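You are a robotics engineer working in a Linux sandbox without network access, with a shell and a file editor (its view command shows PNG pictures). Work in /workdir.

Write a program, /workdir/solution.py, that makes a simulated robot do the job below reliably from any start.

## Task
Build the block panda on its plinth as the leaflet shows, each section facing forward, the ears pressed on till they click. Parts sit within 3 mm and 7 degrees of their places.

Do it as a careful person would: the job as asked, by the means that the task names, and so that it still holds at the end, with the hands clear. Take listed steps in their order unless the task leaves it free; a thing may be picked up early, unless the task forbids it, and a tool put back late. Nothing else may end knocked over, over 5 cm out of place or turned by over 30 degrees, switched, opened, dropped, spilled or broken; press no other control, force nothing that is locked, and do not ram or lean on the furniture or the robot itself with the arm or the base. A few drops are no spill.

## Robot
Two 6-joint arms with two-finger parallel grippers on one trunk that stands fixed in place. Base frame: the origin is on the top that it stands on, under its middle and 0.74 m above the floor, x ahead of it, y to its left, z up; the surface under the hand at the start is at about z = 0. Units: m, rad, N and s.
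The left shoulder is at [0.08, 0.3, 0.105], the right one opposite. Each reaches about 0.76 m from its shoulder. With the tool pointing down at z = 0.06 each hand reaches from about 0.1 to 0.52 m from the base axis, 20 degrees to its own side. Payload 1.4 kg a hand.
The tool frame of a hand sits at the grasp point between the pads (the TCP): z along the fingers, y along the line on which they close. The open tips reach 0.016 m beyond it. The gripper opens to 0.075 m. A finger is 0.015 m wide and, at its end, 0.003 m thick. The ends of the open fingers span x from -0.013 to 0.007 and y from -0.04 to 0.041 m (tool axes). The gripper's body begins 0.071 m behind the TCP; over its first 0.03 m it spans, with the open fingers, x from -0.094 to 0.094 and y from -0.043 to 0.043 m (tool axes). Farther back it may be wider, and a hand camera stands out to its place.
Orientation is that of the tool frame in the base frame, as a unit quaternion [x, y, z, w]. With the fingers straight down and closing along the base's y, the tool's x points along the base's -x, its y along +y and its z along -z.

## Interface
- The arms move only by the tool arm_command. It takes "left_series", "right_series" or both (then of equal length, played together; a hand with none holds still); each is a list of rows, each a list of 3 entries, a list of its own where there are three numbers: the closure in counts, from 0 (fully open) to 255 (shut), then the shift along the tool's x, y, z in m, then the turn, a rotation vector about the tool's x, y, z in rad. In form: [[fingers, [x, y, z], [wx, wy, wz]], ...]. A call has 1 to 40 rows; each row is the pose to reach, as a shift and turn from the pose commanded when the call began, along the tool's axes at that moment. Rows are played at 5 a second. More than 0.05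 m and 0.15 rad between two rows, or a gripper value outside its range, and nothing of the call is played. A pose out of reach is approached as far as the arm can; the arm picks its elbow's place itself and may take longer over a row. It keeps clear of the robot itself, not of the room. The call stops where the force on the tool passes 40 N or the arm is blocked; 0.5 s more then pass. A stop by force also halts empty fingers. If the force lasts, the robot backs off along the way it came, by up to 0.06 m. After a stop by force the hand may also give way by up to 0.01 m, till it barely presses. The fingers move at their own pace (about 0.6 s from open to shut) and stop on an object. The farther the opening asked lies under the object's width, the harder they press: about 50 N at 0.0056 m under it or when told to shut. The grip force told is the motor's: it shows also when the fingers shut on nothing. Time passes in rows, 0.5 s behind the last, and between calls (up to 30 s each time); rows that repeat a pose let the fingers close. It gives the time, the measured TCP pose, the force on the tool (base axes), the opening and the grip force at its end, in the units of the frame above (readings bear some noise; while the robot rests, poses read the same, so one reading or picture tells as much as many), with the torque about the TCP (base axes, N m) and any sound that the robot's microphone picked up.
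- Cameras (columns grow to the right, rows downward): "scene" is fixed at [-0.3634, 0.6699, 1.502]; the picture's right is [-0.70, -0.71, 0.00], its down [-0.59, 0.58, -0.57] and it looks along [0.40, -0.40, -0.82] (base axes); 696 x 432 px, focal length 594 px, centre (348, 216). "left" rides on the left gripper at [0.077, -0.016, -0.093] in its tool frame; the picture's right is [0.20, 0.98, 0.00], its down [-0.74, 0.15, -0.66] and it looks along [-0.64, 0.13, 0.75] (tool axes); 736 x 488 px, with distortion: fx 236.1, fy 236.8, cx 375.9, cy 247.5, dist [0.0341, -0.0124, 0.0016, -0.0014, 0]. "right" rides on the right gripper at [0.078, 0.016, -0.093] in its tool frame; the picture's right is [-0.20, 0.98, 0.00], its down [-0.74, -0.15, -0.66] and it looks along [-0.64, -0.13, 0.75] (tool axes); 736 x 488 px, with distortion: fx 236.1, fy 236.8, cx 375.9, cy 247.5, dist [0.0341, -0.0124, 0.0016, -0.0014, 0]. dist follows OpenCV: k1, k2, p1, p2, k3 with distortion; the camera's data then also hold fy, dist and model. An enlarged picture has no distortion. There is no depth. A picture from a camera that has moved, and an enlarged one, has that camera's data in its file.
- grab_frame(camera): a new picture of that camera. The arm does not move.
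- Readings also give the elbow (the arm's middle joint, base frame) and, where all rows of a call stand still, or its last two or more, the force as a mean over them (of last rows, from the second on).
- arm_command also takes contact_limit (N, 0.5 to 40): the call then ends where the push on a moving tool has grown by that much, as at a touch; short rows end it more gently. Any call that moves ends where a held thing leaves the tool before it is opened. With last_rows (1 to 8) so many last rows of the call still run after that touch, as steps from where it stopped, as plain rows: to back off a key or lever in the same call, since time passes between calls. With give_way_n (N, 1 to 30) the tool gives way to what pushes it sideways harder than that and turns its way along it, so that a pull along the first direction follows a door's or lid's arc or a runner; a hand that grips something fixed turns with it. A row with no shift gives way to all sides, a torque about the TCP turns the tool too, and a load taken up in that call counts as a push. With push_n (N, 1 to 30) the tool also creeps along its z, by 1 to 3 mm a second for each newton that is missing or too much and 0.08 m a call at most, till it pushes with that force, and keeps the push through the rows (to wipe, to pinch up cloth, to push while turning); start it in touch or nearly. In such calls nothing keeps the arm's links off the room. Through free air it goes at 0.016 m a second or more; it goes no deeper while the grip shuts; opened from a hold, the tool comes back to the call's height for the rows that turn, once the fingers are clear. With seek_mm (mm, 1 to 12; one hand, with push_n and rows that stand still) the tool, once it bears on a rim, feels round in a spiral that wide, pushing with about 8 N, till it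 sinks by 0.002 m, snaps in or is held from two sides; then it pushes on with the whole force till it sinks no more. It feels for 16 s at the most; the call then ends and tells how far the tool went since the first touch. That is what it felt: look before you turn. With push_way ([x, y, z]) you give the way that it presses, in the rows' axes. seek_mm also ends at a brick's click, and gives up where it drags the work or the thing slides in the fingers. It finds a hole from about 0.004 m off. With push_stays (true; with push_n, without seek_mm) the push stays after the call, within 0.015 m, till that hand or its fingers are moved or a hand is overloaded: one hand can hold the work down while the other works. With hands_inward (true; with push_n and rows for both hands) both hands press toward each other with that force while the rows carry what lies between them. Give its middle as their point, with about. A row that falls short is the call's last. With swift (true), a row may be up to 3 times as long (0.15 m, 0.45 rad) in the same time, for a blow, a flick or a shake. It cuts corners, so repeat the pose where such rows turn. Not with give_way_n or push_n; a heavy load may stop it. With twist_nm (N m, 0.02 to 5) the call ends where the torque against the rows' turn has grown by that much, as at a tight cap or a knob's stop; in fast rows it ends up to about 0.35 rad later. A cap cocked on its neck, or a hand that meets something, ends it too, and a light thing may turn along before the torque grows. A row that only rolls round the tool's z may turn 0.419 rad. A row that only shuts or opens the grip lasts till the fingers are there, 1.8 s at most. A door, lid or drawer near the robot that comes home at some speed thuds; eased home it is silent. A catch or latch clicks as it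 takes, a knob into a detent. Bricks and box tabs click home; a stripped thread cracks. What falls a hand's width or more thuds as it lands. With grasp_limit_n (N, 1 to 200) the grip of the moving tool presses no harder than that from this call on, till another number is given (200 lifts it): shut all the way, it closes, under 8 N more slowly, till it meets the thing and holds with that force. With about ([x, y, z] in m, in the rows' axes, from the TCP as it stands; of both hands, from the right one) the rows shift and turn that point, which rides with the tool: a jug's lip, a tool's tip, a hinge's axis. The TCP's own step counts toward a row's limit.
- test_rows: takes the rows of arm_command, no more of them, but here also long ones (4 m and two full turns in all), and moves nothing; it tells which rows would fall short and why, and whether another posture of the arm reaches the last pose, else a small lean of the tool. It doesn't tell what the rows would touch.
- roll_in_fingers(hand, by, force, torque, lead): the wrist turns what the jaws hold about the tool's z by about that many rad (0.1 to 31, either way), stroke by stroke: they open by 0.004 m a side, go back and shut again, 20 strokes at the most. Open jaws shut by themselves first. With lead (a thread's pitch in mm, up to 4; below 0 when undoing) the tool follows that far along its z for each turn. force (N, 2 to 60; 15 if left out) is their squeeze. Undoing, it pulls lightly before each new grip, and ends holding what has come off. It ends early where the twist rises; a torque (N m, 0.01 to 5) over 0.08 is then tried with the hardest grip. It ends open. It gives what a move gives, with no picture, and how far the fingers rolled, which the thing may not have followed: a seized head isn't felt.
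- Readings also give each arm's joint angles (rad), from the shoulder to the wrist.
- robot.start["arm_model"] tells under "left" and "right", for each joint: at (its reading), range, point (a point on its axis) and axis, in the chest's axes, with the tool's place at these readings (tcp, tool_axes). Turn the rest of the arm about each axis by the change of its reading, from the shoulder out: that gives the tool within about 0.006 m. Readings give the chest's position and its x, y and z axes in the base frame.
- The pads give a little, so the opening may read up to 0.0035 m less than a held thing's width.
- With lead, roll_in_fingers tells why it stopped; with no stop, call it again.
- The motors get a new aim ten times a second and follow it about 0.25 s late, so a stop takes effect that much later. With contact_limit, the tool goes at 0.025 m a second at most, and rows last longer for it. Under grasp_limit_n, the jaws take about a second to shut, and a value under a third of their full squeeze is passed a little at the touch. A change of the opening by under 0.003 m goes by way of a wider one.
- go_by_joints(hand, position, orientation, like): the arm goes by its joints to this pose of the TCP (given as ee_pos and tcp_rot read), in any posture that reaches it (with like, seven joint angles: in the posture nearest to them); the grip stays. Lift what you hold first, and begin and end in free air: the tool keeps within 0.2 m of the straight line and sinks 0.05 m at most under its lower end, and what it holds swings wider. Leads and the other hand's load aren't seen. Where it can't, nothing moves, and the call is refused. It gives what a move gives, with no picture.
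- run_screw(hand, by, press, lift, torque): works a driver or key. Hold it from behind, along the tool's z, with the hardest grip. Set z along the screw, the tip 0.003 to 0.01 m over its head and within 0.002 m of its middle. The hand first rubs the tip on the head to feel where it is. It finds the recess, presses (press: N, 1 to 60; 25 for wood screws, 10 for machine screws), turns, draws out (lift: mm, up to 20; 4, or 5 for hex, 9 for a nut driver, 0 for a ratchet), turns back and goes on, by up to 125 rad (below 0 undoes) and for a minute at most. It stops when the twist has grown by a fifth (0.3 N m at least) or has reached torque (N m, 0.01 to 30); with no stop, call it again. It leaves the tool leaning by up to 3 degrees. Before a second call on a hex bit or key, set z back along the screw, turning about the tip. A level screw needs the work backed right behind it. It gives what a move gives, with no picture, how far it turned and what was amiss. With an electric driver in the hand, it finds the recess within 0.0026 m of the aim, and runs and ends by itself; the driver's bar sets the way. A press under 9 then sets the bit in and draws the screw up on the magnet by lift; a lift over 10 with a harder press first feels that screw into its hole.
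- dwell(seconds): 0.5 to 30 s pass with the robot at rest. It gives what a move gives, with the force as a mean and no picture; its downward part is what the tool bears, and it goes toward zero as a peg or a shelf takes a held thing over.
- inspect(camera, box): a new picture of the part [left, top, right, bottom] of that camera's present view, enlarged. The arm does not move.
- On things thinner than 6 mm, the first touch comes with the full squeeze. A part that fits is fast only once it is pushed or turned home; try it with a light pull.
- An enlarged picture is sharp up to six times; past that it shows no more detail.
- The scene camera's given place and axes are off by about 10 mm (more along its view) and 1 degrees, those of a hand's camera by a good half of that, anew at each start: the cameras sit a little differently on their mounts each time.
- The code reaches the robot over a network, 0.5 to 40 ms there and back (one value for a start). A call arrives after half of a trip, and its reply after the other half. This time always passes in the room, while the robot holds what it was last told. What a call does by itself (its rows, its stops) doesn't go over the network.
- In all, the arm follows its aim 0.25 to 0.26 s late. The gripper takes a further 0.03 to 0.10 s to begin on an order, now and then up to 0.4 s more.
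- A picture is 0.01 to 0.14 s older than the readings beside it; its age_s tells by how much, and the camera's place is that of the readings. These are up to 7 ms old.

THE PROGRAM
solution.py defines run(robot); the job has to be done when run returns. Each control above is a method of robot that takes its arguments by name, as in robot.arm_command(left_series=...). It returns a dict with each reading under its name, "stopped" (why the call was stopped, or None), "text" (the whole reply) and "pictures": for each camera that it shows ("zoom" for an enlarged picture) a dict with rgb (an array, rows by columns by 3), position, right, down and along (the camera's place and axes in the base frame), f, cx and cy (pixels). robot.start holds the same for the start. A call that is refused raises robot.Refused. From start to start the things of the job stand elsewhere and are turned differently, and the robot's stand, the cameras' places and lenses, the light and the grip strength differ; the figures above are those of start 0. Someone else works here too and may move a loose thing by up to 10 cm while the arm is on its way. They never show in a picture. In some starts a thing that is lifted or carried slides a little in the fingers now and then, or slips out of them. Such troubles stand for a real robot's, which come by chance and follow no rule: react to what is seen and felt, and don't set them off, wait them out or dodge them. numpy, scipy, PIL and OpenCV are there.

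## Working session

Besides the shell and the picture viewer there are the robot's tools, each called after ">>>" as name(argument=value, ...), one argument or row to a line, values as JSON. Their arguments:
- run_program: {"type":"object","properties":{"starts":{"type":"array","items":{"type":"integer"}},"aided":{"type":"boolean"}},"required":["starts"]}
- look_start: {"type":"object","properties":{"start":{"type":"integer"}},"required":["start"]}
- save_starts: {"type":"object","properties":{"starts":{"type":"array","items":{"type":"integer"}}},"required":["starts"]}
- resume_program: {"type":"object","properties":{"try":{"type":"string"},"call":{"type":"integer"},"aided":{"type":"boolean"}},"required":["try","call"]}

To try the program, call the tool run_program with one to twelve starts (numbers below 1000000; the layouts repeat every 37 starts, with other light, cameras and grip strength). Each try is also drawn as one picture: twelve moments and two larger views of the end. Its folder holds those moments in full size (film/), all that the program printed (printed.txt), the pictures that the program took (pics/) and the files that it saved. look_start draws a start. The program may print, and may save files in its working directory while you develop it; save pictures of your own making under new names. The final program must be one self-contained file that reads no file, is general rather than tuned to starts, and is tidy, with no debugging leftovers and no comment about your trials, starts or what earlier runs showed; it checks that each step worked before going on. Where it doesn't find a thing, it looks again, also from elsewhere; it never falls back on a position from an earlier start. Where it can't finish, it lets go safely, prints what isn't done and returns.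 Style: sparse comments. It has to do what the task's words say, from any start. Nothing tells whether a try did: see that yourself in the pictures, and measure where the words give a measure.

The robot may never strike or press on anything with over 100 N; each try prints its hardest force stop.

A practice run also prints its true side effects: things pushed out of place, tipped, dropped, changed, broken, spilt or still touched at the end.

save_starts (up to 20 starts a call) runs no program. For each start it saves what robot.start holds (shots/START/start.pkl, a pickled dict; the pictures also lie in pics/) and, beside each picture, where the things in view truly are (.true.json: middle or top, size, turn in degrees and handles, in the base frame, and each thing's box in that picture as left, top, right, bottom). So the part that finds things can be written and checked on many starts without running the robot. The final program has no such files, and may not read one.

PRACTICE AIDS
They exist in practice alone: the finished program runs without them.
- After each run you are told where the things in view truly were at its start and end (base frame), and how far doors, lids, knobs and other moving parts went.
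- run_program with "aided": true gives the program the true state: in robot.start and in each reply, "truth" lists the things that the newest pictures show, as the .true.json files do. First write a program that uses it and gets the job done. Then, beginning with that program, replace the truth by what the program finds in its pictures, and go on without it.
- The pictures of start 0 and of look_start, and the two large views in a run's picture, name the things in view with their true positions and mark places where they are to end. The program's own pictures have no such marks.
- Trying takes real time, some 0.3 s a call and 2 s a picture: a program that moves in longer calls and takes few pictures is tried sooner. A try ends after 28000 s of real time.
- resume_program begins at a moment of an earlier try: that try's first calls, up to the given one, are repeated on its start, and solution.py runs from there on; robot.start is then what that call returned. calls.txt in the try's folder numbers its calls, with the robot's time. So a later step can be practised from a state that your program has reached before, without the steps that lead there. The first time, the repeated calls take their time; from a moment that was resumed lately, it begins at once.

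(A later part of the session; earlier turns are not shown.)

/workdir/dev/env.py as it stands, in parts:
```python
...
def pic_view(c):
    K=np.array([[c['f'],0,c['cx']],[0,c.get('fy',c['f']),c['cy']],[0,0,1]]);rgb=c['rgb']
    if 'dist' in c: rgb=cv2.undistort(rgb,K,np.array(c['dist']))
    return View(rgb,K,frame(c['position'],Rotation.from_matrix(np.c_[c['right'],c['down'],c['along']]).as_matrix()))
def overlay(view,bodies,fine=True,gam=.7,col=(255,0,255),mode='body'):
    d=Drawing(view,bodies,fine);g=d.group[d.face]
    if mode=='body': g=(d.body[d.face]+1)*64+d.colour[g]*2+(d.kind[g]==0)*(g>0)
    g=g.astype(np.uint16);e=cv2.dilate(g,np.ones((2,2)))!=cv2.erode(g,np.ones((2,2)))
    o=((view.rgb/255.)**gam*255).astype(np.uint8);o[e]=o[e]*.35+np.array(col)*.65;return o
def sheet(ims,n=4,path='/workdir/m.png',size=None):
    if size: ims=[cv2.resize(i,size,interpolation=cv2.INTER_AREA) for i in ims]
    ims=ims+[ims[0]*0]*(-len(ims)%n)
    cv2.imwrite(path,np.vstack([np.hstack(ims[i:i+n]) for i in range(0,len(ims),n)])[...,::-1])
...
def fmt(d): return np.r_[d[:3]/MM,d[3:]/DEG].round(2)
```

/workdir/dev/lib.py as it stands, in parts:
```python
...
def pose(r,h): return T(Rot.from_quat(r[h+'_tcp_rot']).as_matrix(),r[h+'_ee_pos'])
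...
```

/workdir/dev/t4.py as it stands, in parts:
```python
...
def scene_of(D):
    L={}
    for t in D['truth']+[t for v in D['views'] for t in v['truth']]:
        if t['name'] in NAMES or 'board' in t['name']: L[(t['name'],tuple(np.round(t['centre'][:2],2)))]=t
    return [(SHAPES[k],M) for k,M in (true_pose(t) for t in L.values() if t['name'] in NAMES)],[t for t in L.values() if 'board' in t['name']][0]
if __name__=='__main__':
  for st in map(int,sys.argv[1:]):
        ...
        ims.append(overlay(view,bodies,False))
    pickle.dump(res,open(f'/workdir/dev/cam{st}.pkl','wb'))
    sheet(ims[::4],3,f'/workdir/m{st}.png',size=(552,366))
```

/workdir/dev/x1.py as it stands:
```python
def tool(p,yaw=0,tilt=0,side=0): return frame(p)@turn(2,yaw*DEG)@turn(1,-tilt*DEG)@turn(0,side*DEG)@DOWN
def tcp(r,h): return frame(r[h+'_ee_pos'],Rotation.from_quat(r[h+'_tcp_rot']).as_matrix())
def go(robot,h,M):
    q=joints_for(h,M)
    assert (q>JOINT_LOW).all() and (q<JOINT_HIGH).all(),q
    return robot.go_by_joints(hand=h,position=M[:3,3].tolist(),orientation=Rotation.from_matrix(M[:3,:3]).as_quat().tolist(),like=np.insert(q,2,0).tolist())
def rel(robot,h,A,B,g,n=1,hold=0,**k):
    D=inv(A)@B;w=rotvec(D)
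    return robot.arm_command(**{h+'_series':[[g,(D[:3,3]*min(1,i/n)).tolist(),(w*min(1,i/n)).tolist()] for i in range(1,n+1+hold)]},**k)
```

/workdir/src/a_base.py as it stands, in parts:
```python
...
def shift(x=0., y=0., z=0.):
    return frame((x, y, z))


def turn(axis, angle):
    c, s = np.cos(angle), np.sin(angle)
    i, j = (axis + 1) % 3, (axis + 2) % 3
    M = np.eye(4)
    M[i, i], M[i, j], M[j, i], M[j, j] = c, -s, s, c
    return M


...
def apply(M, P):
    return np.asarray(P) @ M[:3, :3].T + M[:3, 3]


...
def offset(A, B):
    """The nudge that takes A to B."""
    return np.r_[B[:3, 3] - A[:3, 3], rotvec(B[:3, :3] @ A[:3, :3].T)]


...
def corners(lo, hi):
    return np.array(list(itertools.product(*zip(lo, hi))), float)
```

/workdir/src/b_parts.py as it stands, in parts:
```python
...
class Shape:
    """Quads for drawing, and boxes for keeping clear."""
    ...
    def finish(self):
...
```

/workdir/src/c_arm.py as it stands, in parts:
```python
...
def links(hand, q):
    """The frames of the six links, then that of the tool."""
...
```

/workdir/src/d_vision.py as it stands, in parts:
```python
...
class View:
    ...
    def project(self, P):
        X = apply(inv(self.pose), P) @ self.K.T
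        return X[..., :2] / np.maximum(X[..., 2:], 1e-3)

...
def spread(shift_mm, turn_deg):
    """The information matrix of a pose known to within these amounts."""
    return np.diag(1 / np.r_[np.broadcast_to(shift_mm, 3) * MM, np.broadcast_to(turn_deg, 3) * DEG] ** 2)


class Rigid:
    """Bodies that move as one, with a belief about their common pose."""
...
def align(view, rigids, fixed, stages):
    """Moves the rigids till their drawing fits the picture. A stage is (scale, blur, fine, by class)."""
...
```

View /workdir/m.png

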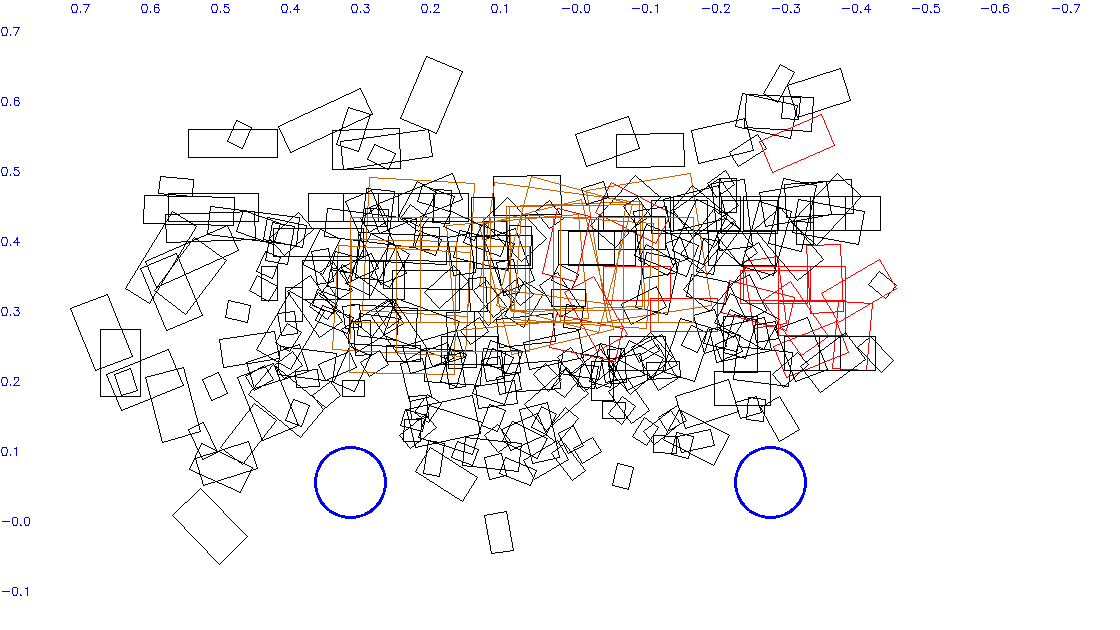

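```bash
cd /workdir; cat >> src/c_arm.py <<'E'


# A finger in cross sections: z, x from, x to, thickness.
FINGER = np.array([[16, -5.5, 5, 1.7], [14, -8, 6, 2.2], [-12, -32, 6, 6.5], [-32, -51, 6, 15],
                   [-45, -68, 6, 20.5], [-56, -94, 6, 25], [-72, -94, 6, 25]]) * MM
WIDEST = 75 * MM


def finger_shape(side):
    shape = Shape()
    rings = np.array([[[b, 0, z], [b, side * t, z], [a, side * t, z], [a, 0, z]][::side] for z, a, b, t in FINGER])
    shape.add(rings[0], BLACK, 0, rings[0, 0])
    for level, (hi, lo) in enumerate(zip(rings, rings[1:])):
        for i in range(4):
            shape.add([lo[i - 1], lo[i], hi[i], hi[i - 1]], BLACK, 2 + i, hi[0])
    shape.boxes.append([rings.min((0, 1)), rings.max((0, 1))])
    return shape.finish()


FINGERS = {side: finger_shape(side) for side in (1, -1)}


def fingers(gap):
    return [(FINGERS[side], shift(y=side * gap / 2)) for side in FINGERS]
E
cat > dev/t9.py <<'E'
exec(open('/workdir/dev/env.py').read());exec(open('/workdir/dev/x1.py').read())
G=pickle.load(open('runs/007_start1/g.pkl','rb'))
ims=[]
for o in (G[0],G[1],G[3],G[5]):
    v=pic_view(o['own']);v.pose=inv(o['M'])@v.pose
    if not ims:
        v6=pic_view(G[5]['own']);v6.pose=inv(G[5]['M'])@v6.pose
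        r=Rigid(np.eye(4),fingers(G[5]['gap']),spread(5,.5))
        v6.valid[330:]=0
        align(v6,[r],[],[(.25,3,0,0),(.25,2,0,0),(.25,2,0,0),(.5,2,0,0),(.5,1.5,0,0),(1,1.5,0,0),(1,1,0,0)])
        print(fmt(offset(np.eye(4),r.pose)))
    ims.append(overlay(v,[(s,r.pose@M) for s,M in fingers(o['gap'])],False,.5,mode='g'))
sheet(ims,2)
E
python dev/t9.py
```

```text
[ 0.13 -5.4  -8.74 -0.28  0.23 -0.4 ]
```

View /workdir/m.png

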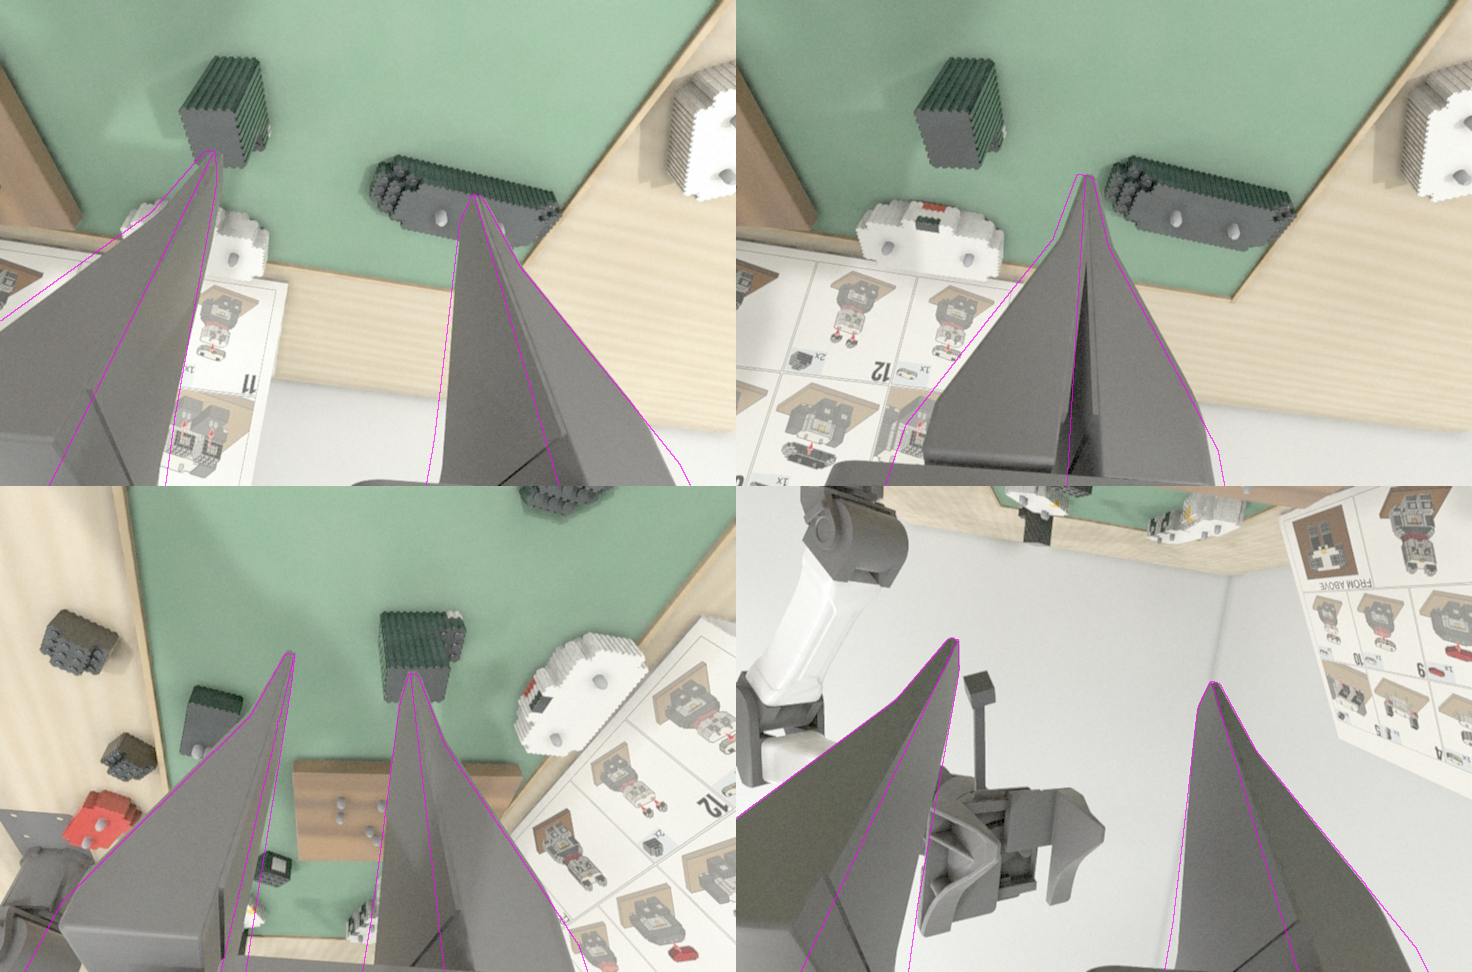

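```bash
cd /workdir; head -2 runs/007_start1/printed.txt; cat > dev/t9.py <<'E'
exec(open('/workdir/dev/env.py').read());exec(open('/workdir/dev/x1.py').read())
for h in HANDS:
  A=[]
  for st in range(20):
    s=pickle.load(open(f'shots/{st}/start.pkl','rb'))
    v=pic_view(s['pictures'][h]);v.pose=inv(tcp(s,h))@v.pose
    if st==0: M0=v.pose
    r=Rigid(np.eye(4),fingers(s[h+'_finger_gap']),spread(6,.5));v.valid[320:]=0
    align(v,[r],[],[(.25,2,0,0),(.5,3,0,0),(.5,3,0,0),(.5,2,0,0),(.5,2,0,0),(1,2,0,0),(1,1.5,0,0),(1,1,0,0),(1,1,0,0)])
    A.append(np.r_[fmt(offset(M0,v.pose)),fmt(offset(M0,inv(r.pose)@v.pose)),v.K[0,0]])
  print(h,M0[:3,3]);A=np.array(A);print(A[:10].round(1));print(A.mean(0).round(1));print(A.std(0).round(1))
E
python dev/t9.py
```

```text
go [-0.4   0.    0.   -0.09 -0.18 -0.19] 22.7
(0, 0, 0) [ 0.4  -0.1  -0.4   0.15  0.04  0.01] [0.4, -0.7, -0.3] 24.2
left [ 0.0765 -0.0175 -0.0935]
[[  0.    0.    0.    0.    0.    0.    1.4   1.1  -3.   -0.5   0.2  -0.6 236.1]
 [  1.4   2.6  -0.2   0.   -0.   -0.    1.8   6.9   8.    0.2   0.    0.1 236.1]
 [  1.1   3.   -0.   -0.   -0.    0.   -3.7  -3.9   3.4  -0.1   0.1   0.1 236.1]
 [  3.    2.1   0.3   0.1  -0.2   0.   -2.1   2.8  -2.1   0.1   0.2  -0.1 236.1]
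 [  1.4   2.9  -0.2   0.2   0.    0.   -2.8  -5.2   2.8   0.2   0.2   0.1 236.1]
 [ -0.2   0.8   0.2   0.   -0.1   0.   -8.4  -0.7  10.6  -0.2   0.7   0.4 236.1]
 [  2.6   0.3   0.    0.   -0.    0.   -2.1   2.7   2.7  -0.2   0.2   0.2 236.1]
 [  2.4   1.5   0.1   0.1   0.1  -0.    1.9   6.4  -1.6  -0.1   0.4  -0.4 236.1]
 [  2.3   0.4   0.1   0.1   0.   -0.    0.1  -1.2  -6.1  -0.7  -0.3  -0.1 236.1]
 [  2.1   0.6   0.2   0.   -0.2   0.   -4.   -1.1  -2.7  -0.3   0.2  -0.6 236.1]]
[  1.5   1.5   0.1   0.1  -0.    0.   -1.5   2.1   1.7  -0.1   0.3  -0.  236.1]
[1.1 1.1 0.2 0.1 0.1 0.  3.9 3.5 4.3 0.3 0.2 0.3 0. ]
right [ 0.0779  0.0166 -0.0929]
[[  0.    0.    0.    0.    0.    0.  -14.8  -1.9  10.4  -0.8   0.5   0.2 236.1]
 [ -0.2  -0.8  -0.2  -0.    0.1   0.1  -3.6  -3.8   3.5  -0.2   0.6  -0.4 236.1]
 [ -0.3  -0.7  -0.2  -0.    0.1   0.1  -4.8   3.    9.   -0.8   0.2   0.3 236.1]
 [ -0.8  -0.6  -0.1   0.1   0.    0.   -1.6  -1.    1.8  -0.1   0.5  -0.3 236.1]
 [ -0.6  -0.8  -0.1   0.2   0.2   0.1  -2.9  -4.    1.8  -0.6  -0.   -0.3 236.1]
 [  0.2  -0.2  -0.    0.    0.    0.1  -6.   -5.4   0.1  -0.7   0.7   0.  236.1]
 [ -0.9  -0.4   0.1   0.    0.1   0.1  -7.2  -9.6  10.   -0.3   0.2  -0.3 236.1]
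 [ -0.6  -0.4   0.    0.    0.1   0.1  -2.8  -8.4  -0.8   0.3  -0.2  -0.2 236.1]
 [ -0.8   0.1  -0.2   0.1   0.1   0.1   1.7   4.4   0.6  -0.3   0.2   0.2 236.1]
 [ -0.6  -0.2   0.2   0.1   0.1   0.   -9.5  -1.6   2.1   0.4  -0.2  -0.1 236.1]]
[ -0.6  -0.5   0.1   0.    0.1   0.1  -4.1  -2.3   3.1  -0.2   0.3  -0.  236.1]
[0.6 0.3 0.7 0.1 0.1 0.  4.1 4.1 5.  0.4 0.3 0.3 0. ]
```

```bash
cd /workdir; cat > dev/t10.py <<'E'
exec(open('/workdir/dev/env.py').read());exec(open('/workdir/dev/x1.py').read())
for st in (3,14):
  D=pickle.load(open(f'/workdir/runs/006_start{st}/views.pkl','rb'))
  for v in D['views'][:9]+D['views'][22:27]:
    h=v['h'];r=v['r'];q=np.delete(r[h+'_joint angles'],2);F=links(h,q)[-1];M=tcp(r,h);C=pic_view(v['pic']).pose
    print(h,r[h+'_finger_gap'],fmt(offset(np.eye(4),inv(F)@M)).round(1),((inv(F)@C)[:3,3]/MM).round(1),((inv(M)@C)[:3,3]/MM).round(1),((inv(v['cmd'])@C)[:3,3]/MM).round(1),v['pic']['position'],v['pic'].get('age_s'))
E
python dev/t10.py
```

```text
left 0.0 [ 0.1  0.2  0.   0.1  0.  -0. ] [ 79.1 -16.1 -93.8] [ 79.1 -16.3 -93.7] [ 79.1 -16.5 -94. ] [0.2368 0.018  0.2204] 0.045
left 0.0578 [-0.1  0.2  0.4  0.1 -0.   0.1] [ 76.  -16.6 -93.4] [ 76.  -17.1 -93.8] [ 76.1 -16.9 -93.6] [0.3114 0.0193 0.3235] 0.045
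left 0.0 [-0.2  0.1 -0.3 -0.   0.1 -0.1] [ 75.4 -16.  -93.8] [ 75.7 -16.1 -93.5] [ 75.6 -15.6 -93.7] [0.3529 0.4572 0.2558] 0.02
left 0.0 [0.2 0.1 0.2 0.  0.  0. ] [ 79.1 -15.7 -94.2] [ 79.  -15.8 -94.3] [ 79.2 -16.2 -94.3] [0.2084 0.2015 0.2277] 0.048
left 0.022 [-0.4  0.  -0.4 -0.  -0.   0. ] [ 78.5 -16.7 -94.2] [ 78.8 -16.7 -93.8] [ 79.5 -16.6 -93.5] [0.2543 0.3601 0.2941] 0.038
left 0.0 [ 0.1 -0.1 -0.2 -0.   0.   0. ] [ 78.7 -17.6 -93.7] [ 78.7 -17.4 -93.4] [ 78.  -17.7 -93.6] [0.2754 0.3741 0.1997] 0.018
left 0.0574 [ 0.3 -0.1 -0.3 -0.   0.   0. ] [ 78.5 -14.7 -94.6] [ 78.2 -14.6 -94.3] [ 78.5 -14.7 -94.8] [ 0.2047 -0.0144  0.1762] 0.019
left 0.0574 [ 0.2  0.3 -0.1  0.  -0.   0. ] [ 79.  -16.7 -94.5] [ 78.7 -17.1 -94.4] [ 78.9 -16.9 -94.8] [0.2391 0.3711 0.2238] 0.05
left 0.022 [ 0.6  0.4 -0.5 -0.   0.1  0. ] [ 78.1 -14.2 -94.3] [ 77.6 -14.7 -93.8] [ 77.9 -14.2 -94.1] [ 0.2427 -0.0106  0.173 ] 0.037
right 0.0399 [-0.3 -0.2 -0.1 -0.1 -0.  -0. ] [ 77.   16.  -93.1] [ 77.2  16.3 -93. ] [ 76.8  16.1 -93.1] [ 0.2406 -0.0142  0.2786] 0.044
right 0.057 [ 0.3 -0.5 -0.7  0.2 -0.  -0.1] [ 77.9  15.4 -93.8] [ 77.5  15.6 -93.2] [ 77.6  15.6 -93.6] [ 0.3596 -0.2851  0.1868] 0.037
right 0.057 [ 0.2  0.3 -0.1  0.   0.  -0. ] [ 77.3  16.2 -93.1] [ 77.2  15.9 -92.9] [ 77.4  15.9 -93. ] [ 0.2552 -0.0307  0.2338] 0.035
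right 0.0 [ 0.4 -0.2  0.2  0.   0.1  0. ] [ 78.3  15.5 -92.8] [ 77.9  15.6 -93. ] [ 78.1  16.1 -92.7] [ 0.3476 -0.4129  0.1638] 0.047
right 0.022 [ 0.3 -0.  -0.3 -0.  -0.  -0. ] [ 77.7  15.9 -93. ] [ 77.4  16.  -92.7] [ 77.9  15.7 -93. ] [ 0.2084 -0.0022  0.1879] 0.036
left 0.075 [ 0.3 -0.4  0.1  0.   0.   0. ] [ 77.5 -14.9 -93.8] [ 77.2 -14.5 -93.9] [ 77.5 -14.6 -93.9] [0.302  0.127  0.3017] 0.028
left 0.0571 [ 0.2 -0.1 -0.2  0.  -0.1 -0.1] [ 79.1 -16.4 -94.1] [ 78.8 -16.1 -94. ] [ 78.9 -16.6 -94.7] [0.2742 0.2689 0.2345] 0.029
left 0.0 [-0.2  0.5 -0.6  0.  -0.1  0. ] [ 78.2 -15.7 -95.1] [ 78.2 -16.3 -94.6] [ 78.6 -16.4 -94.8] [0.276  0.2573 0.1624] 0.037
left 0.0577 [ 0.1  0.   0.2 -0.1  0.   0. ] [ 77.2 -14.5 -93.8] [ 77.1 -14.4 -94. ] [ 77.3 -13.9 -94.3] [0.2683 0.3036 0.2523] 0.048
left 0.0216 [-0.1  0.2  0.1  0.1 -0.  -0. ] [ 78.8 -15.2 -93.8] [ 78.8 -15.5 -93.9] [ 78.7 -15.2 -93.6] [0.2242 0.4062 0.2704] 0.027
left 0.0577 [ 0.8 -0.3  0.1  0.2  0.1 -0. ] [ 79.  -17.  -94.3] [ 78.4 -17.  -94.2] [ 78.2 -17.3 -94.6] [0.3659 0.1495 0.128 ] 0.041
left 0.0577 [-0.   0.2 -0.1 -0.  -0.   0. ] [ 78.3 -15.8 -94.4] [ 78.3 -16.  -94.3] [ 78.7 -15.6 -95. ] [0.3323 0.3819 0.1595] 0.045
left 0.0395 [ 0.1 -0.  -0.2  0.   0.  -0. ] [ 77.9 -14.8 -94.2] [ 77.9 -14.8 -94. ] [ 78.3 -14.7 -94.6] [ 0.2087 -0.0187  0.1674] 0.037
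left 0.0395 [-0.4  0.3 -0.1  0.  -0.  -0. ] [ 78.5 -15.2 -94.2] [ 78.8 -15.6 -94.1] [ 79.  -15.4 -93.2] [0.2463 0.1588 0.249 ] 0.027
right 0.04 [-0.4 -0.1  0.  -0.  -0.   0. ] [ 77.6  15.6 -93. ] [ 78.   15.6 -93. ] [ 77.8  15.5 -93.2] [ 0.2925 -0.3909  0.219 ] 0.031
right 0.0221 [-0.1  0.3 -0.2 -0.  -0.1  0.1] [ 77.3  15.7 -93.3] [ 77.4  15.3 -93.2] [ 77.9  15.9 -93.5] [ 0.2805 -0.0107  0.2095] 0.025
right 0.04 [-0.1 -0.2  0.1  0.   0.   0. ] [ 76.9  15.4 -93.2] [ 77.1  15.6 -93.3] [ 77.2  15.1 -92.2] [ 0.2981 -0.0374  0.2503] 0.025
right 0.0571 [ 0.  -0.1 -0.3  0.  -0.   0.1] [ 77.6  15.7 -93.3] [ 77.6  15.7 -93.1] [ 77.3  15.7 -93. ] [ 0.1602 -0.1212  0.2832] 0.036
right 0.0571 [ 0.2  0.  -0.2 -0.1 -0.   0.1] [ 77.6  15.8 -93.2] [ 77.4  15.7 -93. ] [ 77.3  15.1 -92.9] [ 0.2286 -0.2337  0.2456] 0.023
```

```bash
cd /workdir; cat > dev/t11.py <<'E'
exec(open('/workdir/dev/env.py').read());exec(open('/workdir/dev/t4.py').read().split("if __name__")[0].split('\n',1)[1])
outs=[]
for st in (5,16):
    D=pickle.load(open(f'/workdir/runs/006_start{st}/views.pkl','rb'));cam=pickle.load(open(f'/workdir/dev/cam{st}.pkl','rb'))
    S=650;y,x=np.meshgrid(np.arange(.95,-.95,-1/S),np.arange(.85,-.2,-1/S));P=np.stack([x,y,0*x],-1);L=[]
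    for v,(C,sig) in zip(D['views'],cam):
        if sig[:3].max()>1*MM: continue
        view=pic_view(v['pic']);cv2.fillPoly(view.valid,[np.array([[280,175],[470,175],[700,350],[700,488],[40,488],[40,350]])],0);view.pose=C
        uv=view.project(P).astype(np.float32);im=cv2.remap(view.rgb,uv,None,1).astype(np.float32);ok=cv2.remap(view.valid,uv,None,1)>.99
        im[~ok]=np.nan;L.append(im.astype(np.float16))
    im=np.nan_to_num(np.nanmedian(np.array(L),0)).astype(np.uint8).copy()
    for a in np.arange(-.9,.91,.1): cv2.putText(im,'|%.1f'%a,(int((.95-a)*S),12),0,.4,(255,0,255));cv2.putText(im,'_%.1f'%a,(0,int((.85-a)*S)),0,.4,(255,0,255))
    outs.append(im)
sheet(outs,1)
E
python dev/t11.py 2>&1 | grep -v Warn | tail -3
```

```text
  im=np.nan_to_num(np.nanmedian(np.array(L),0)).astype(np.uint8).copy()
```

View /workdir/m.png

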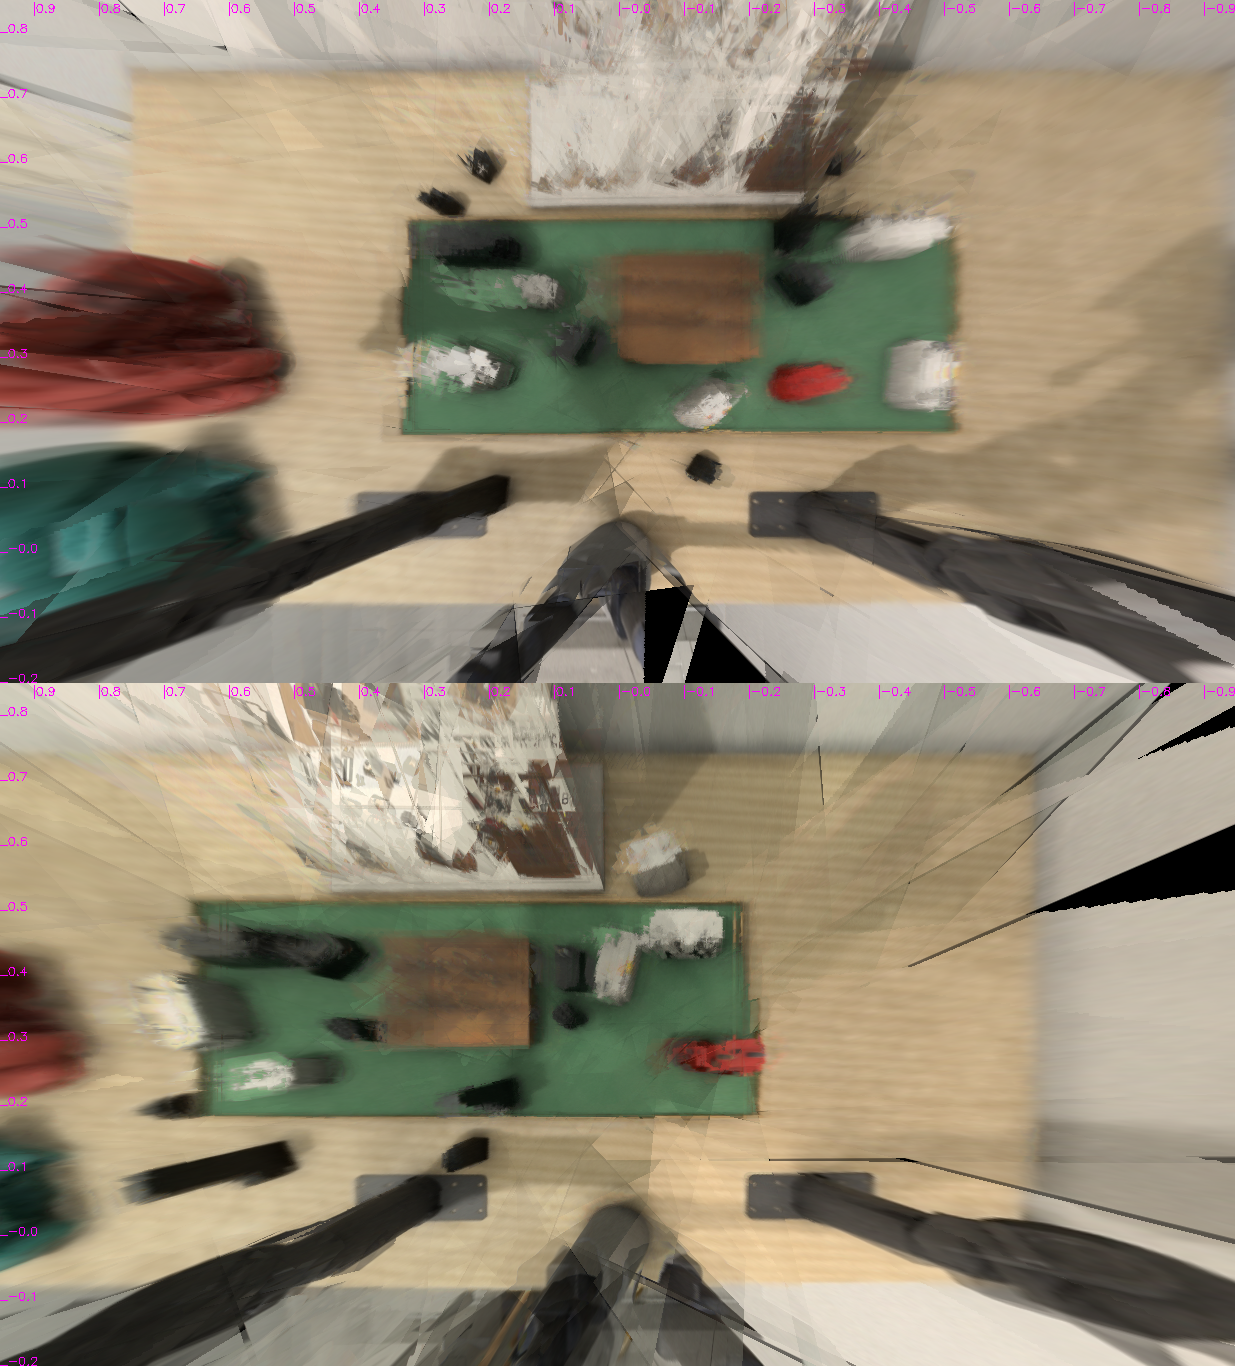

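```bash
cd /workdir; cat > dev/t11.py <<'E'
exec(open('/workdir/dev/env.py').read());exec(open('/workdir/dev/t4.py').read().split("if __name__")[0].split('\n',1)[1])
def wire(im,view,M,lo,hi,col):
    c=apply(M,corners(lo,hi))
    for a in range(8):
        for b in (1,2,4):
            if not a&b:
                P=np.linspace(c[a],c[a|b],40);P=P[apply(inv(view.pose),P)[:,2]>.02]
                if len(P)>1: cv2.polylines(im,[view.project(P).astype(np.int32)],False,col)
ims=[];c1=[];c2=[]
for st in (3,5,6,14,15,16):
    D=pickle.load(open(f'/workdir/runs/006_start{st}/views.pkl','rb'));cam=pickle.load(open(f'/workdir/dev/cam{st}.pkl','rb'));b=scene_of(D)[1]['centre']
    for v,(C,sig) in zip(D['views'],cam):
        if sig[:3].max()>1*MM: continue
        view=pic_view(v['pic']);view.pose=C
        L=shift(b[0]+.19,b[1])
        def vis(P): X=apply(inv(C),P);return (X[2]>0)*(abs(X[0]/X[2])<1.4)*(abs(X[1]/X[2])<.95)*(X[1]/X[2]<-.3 or abs(X[0]/X[2])>.9)
        for c,s in ((c1,vis(apply(L,[.12,.2,.27]))+vis(apply(L,[.12,-.2,.27]))+vis(apply(L,[0,.2,0]))+vis(apply(L,[0,-.2,0]))+abs(C[1,3]-b[1])*5),(c2,vis([0,0,0])+vis([0,0,.12])+vis([-.05,0,.25])+vis([.06,.3,.05])+vis([.06,-.3,.05]))): c.append((s,len(c),view,L))
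for s,_,view,L in sorted(c1)[-4:]+sorted(c2)[-2:]:
    im=view.rgb.copy()
    wire(im,view,L@turn(1,25*DEG),[0,-.21,0],[.005,.21,.3],(255,0,255));wire(im,view,L,[-.005,-.21,0],[.19,.21,.006],(0,255,255))
    wire(im,view,np.eye(4),[-.05,-.05,0],[.05,.05,.1],(255,0,0))
    for y in (.3,-.3): wire(im,view,shift(.06,y),[-.036,-.1,0],[.036,.1,.02],(255,255,0))
    ims.append(im)
sheet(ims,2)
E
python dev/t11.py 2>&1 | grep -v Warn | tail -3
```

```text
(no output)
```

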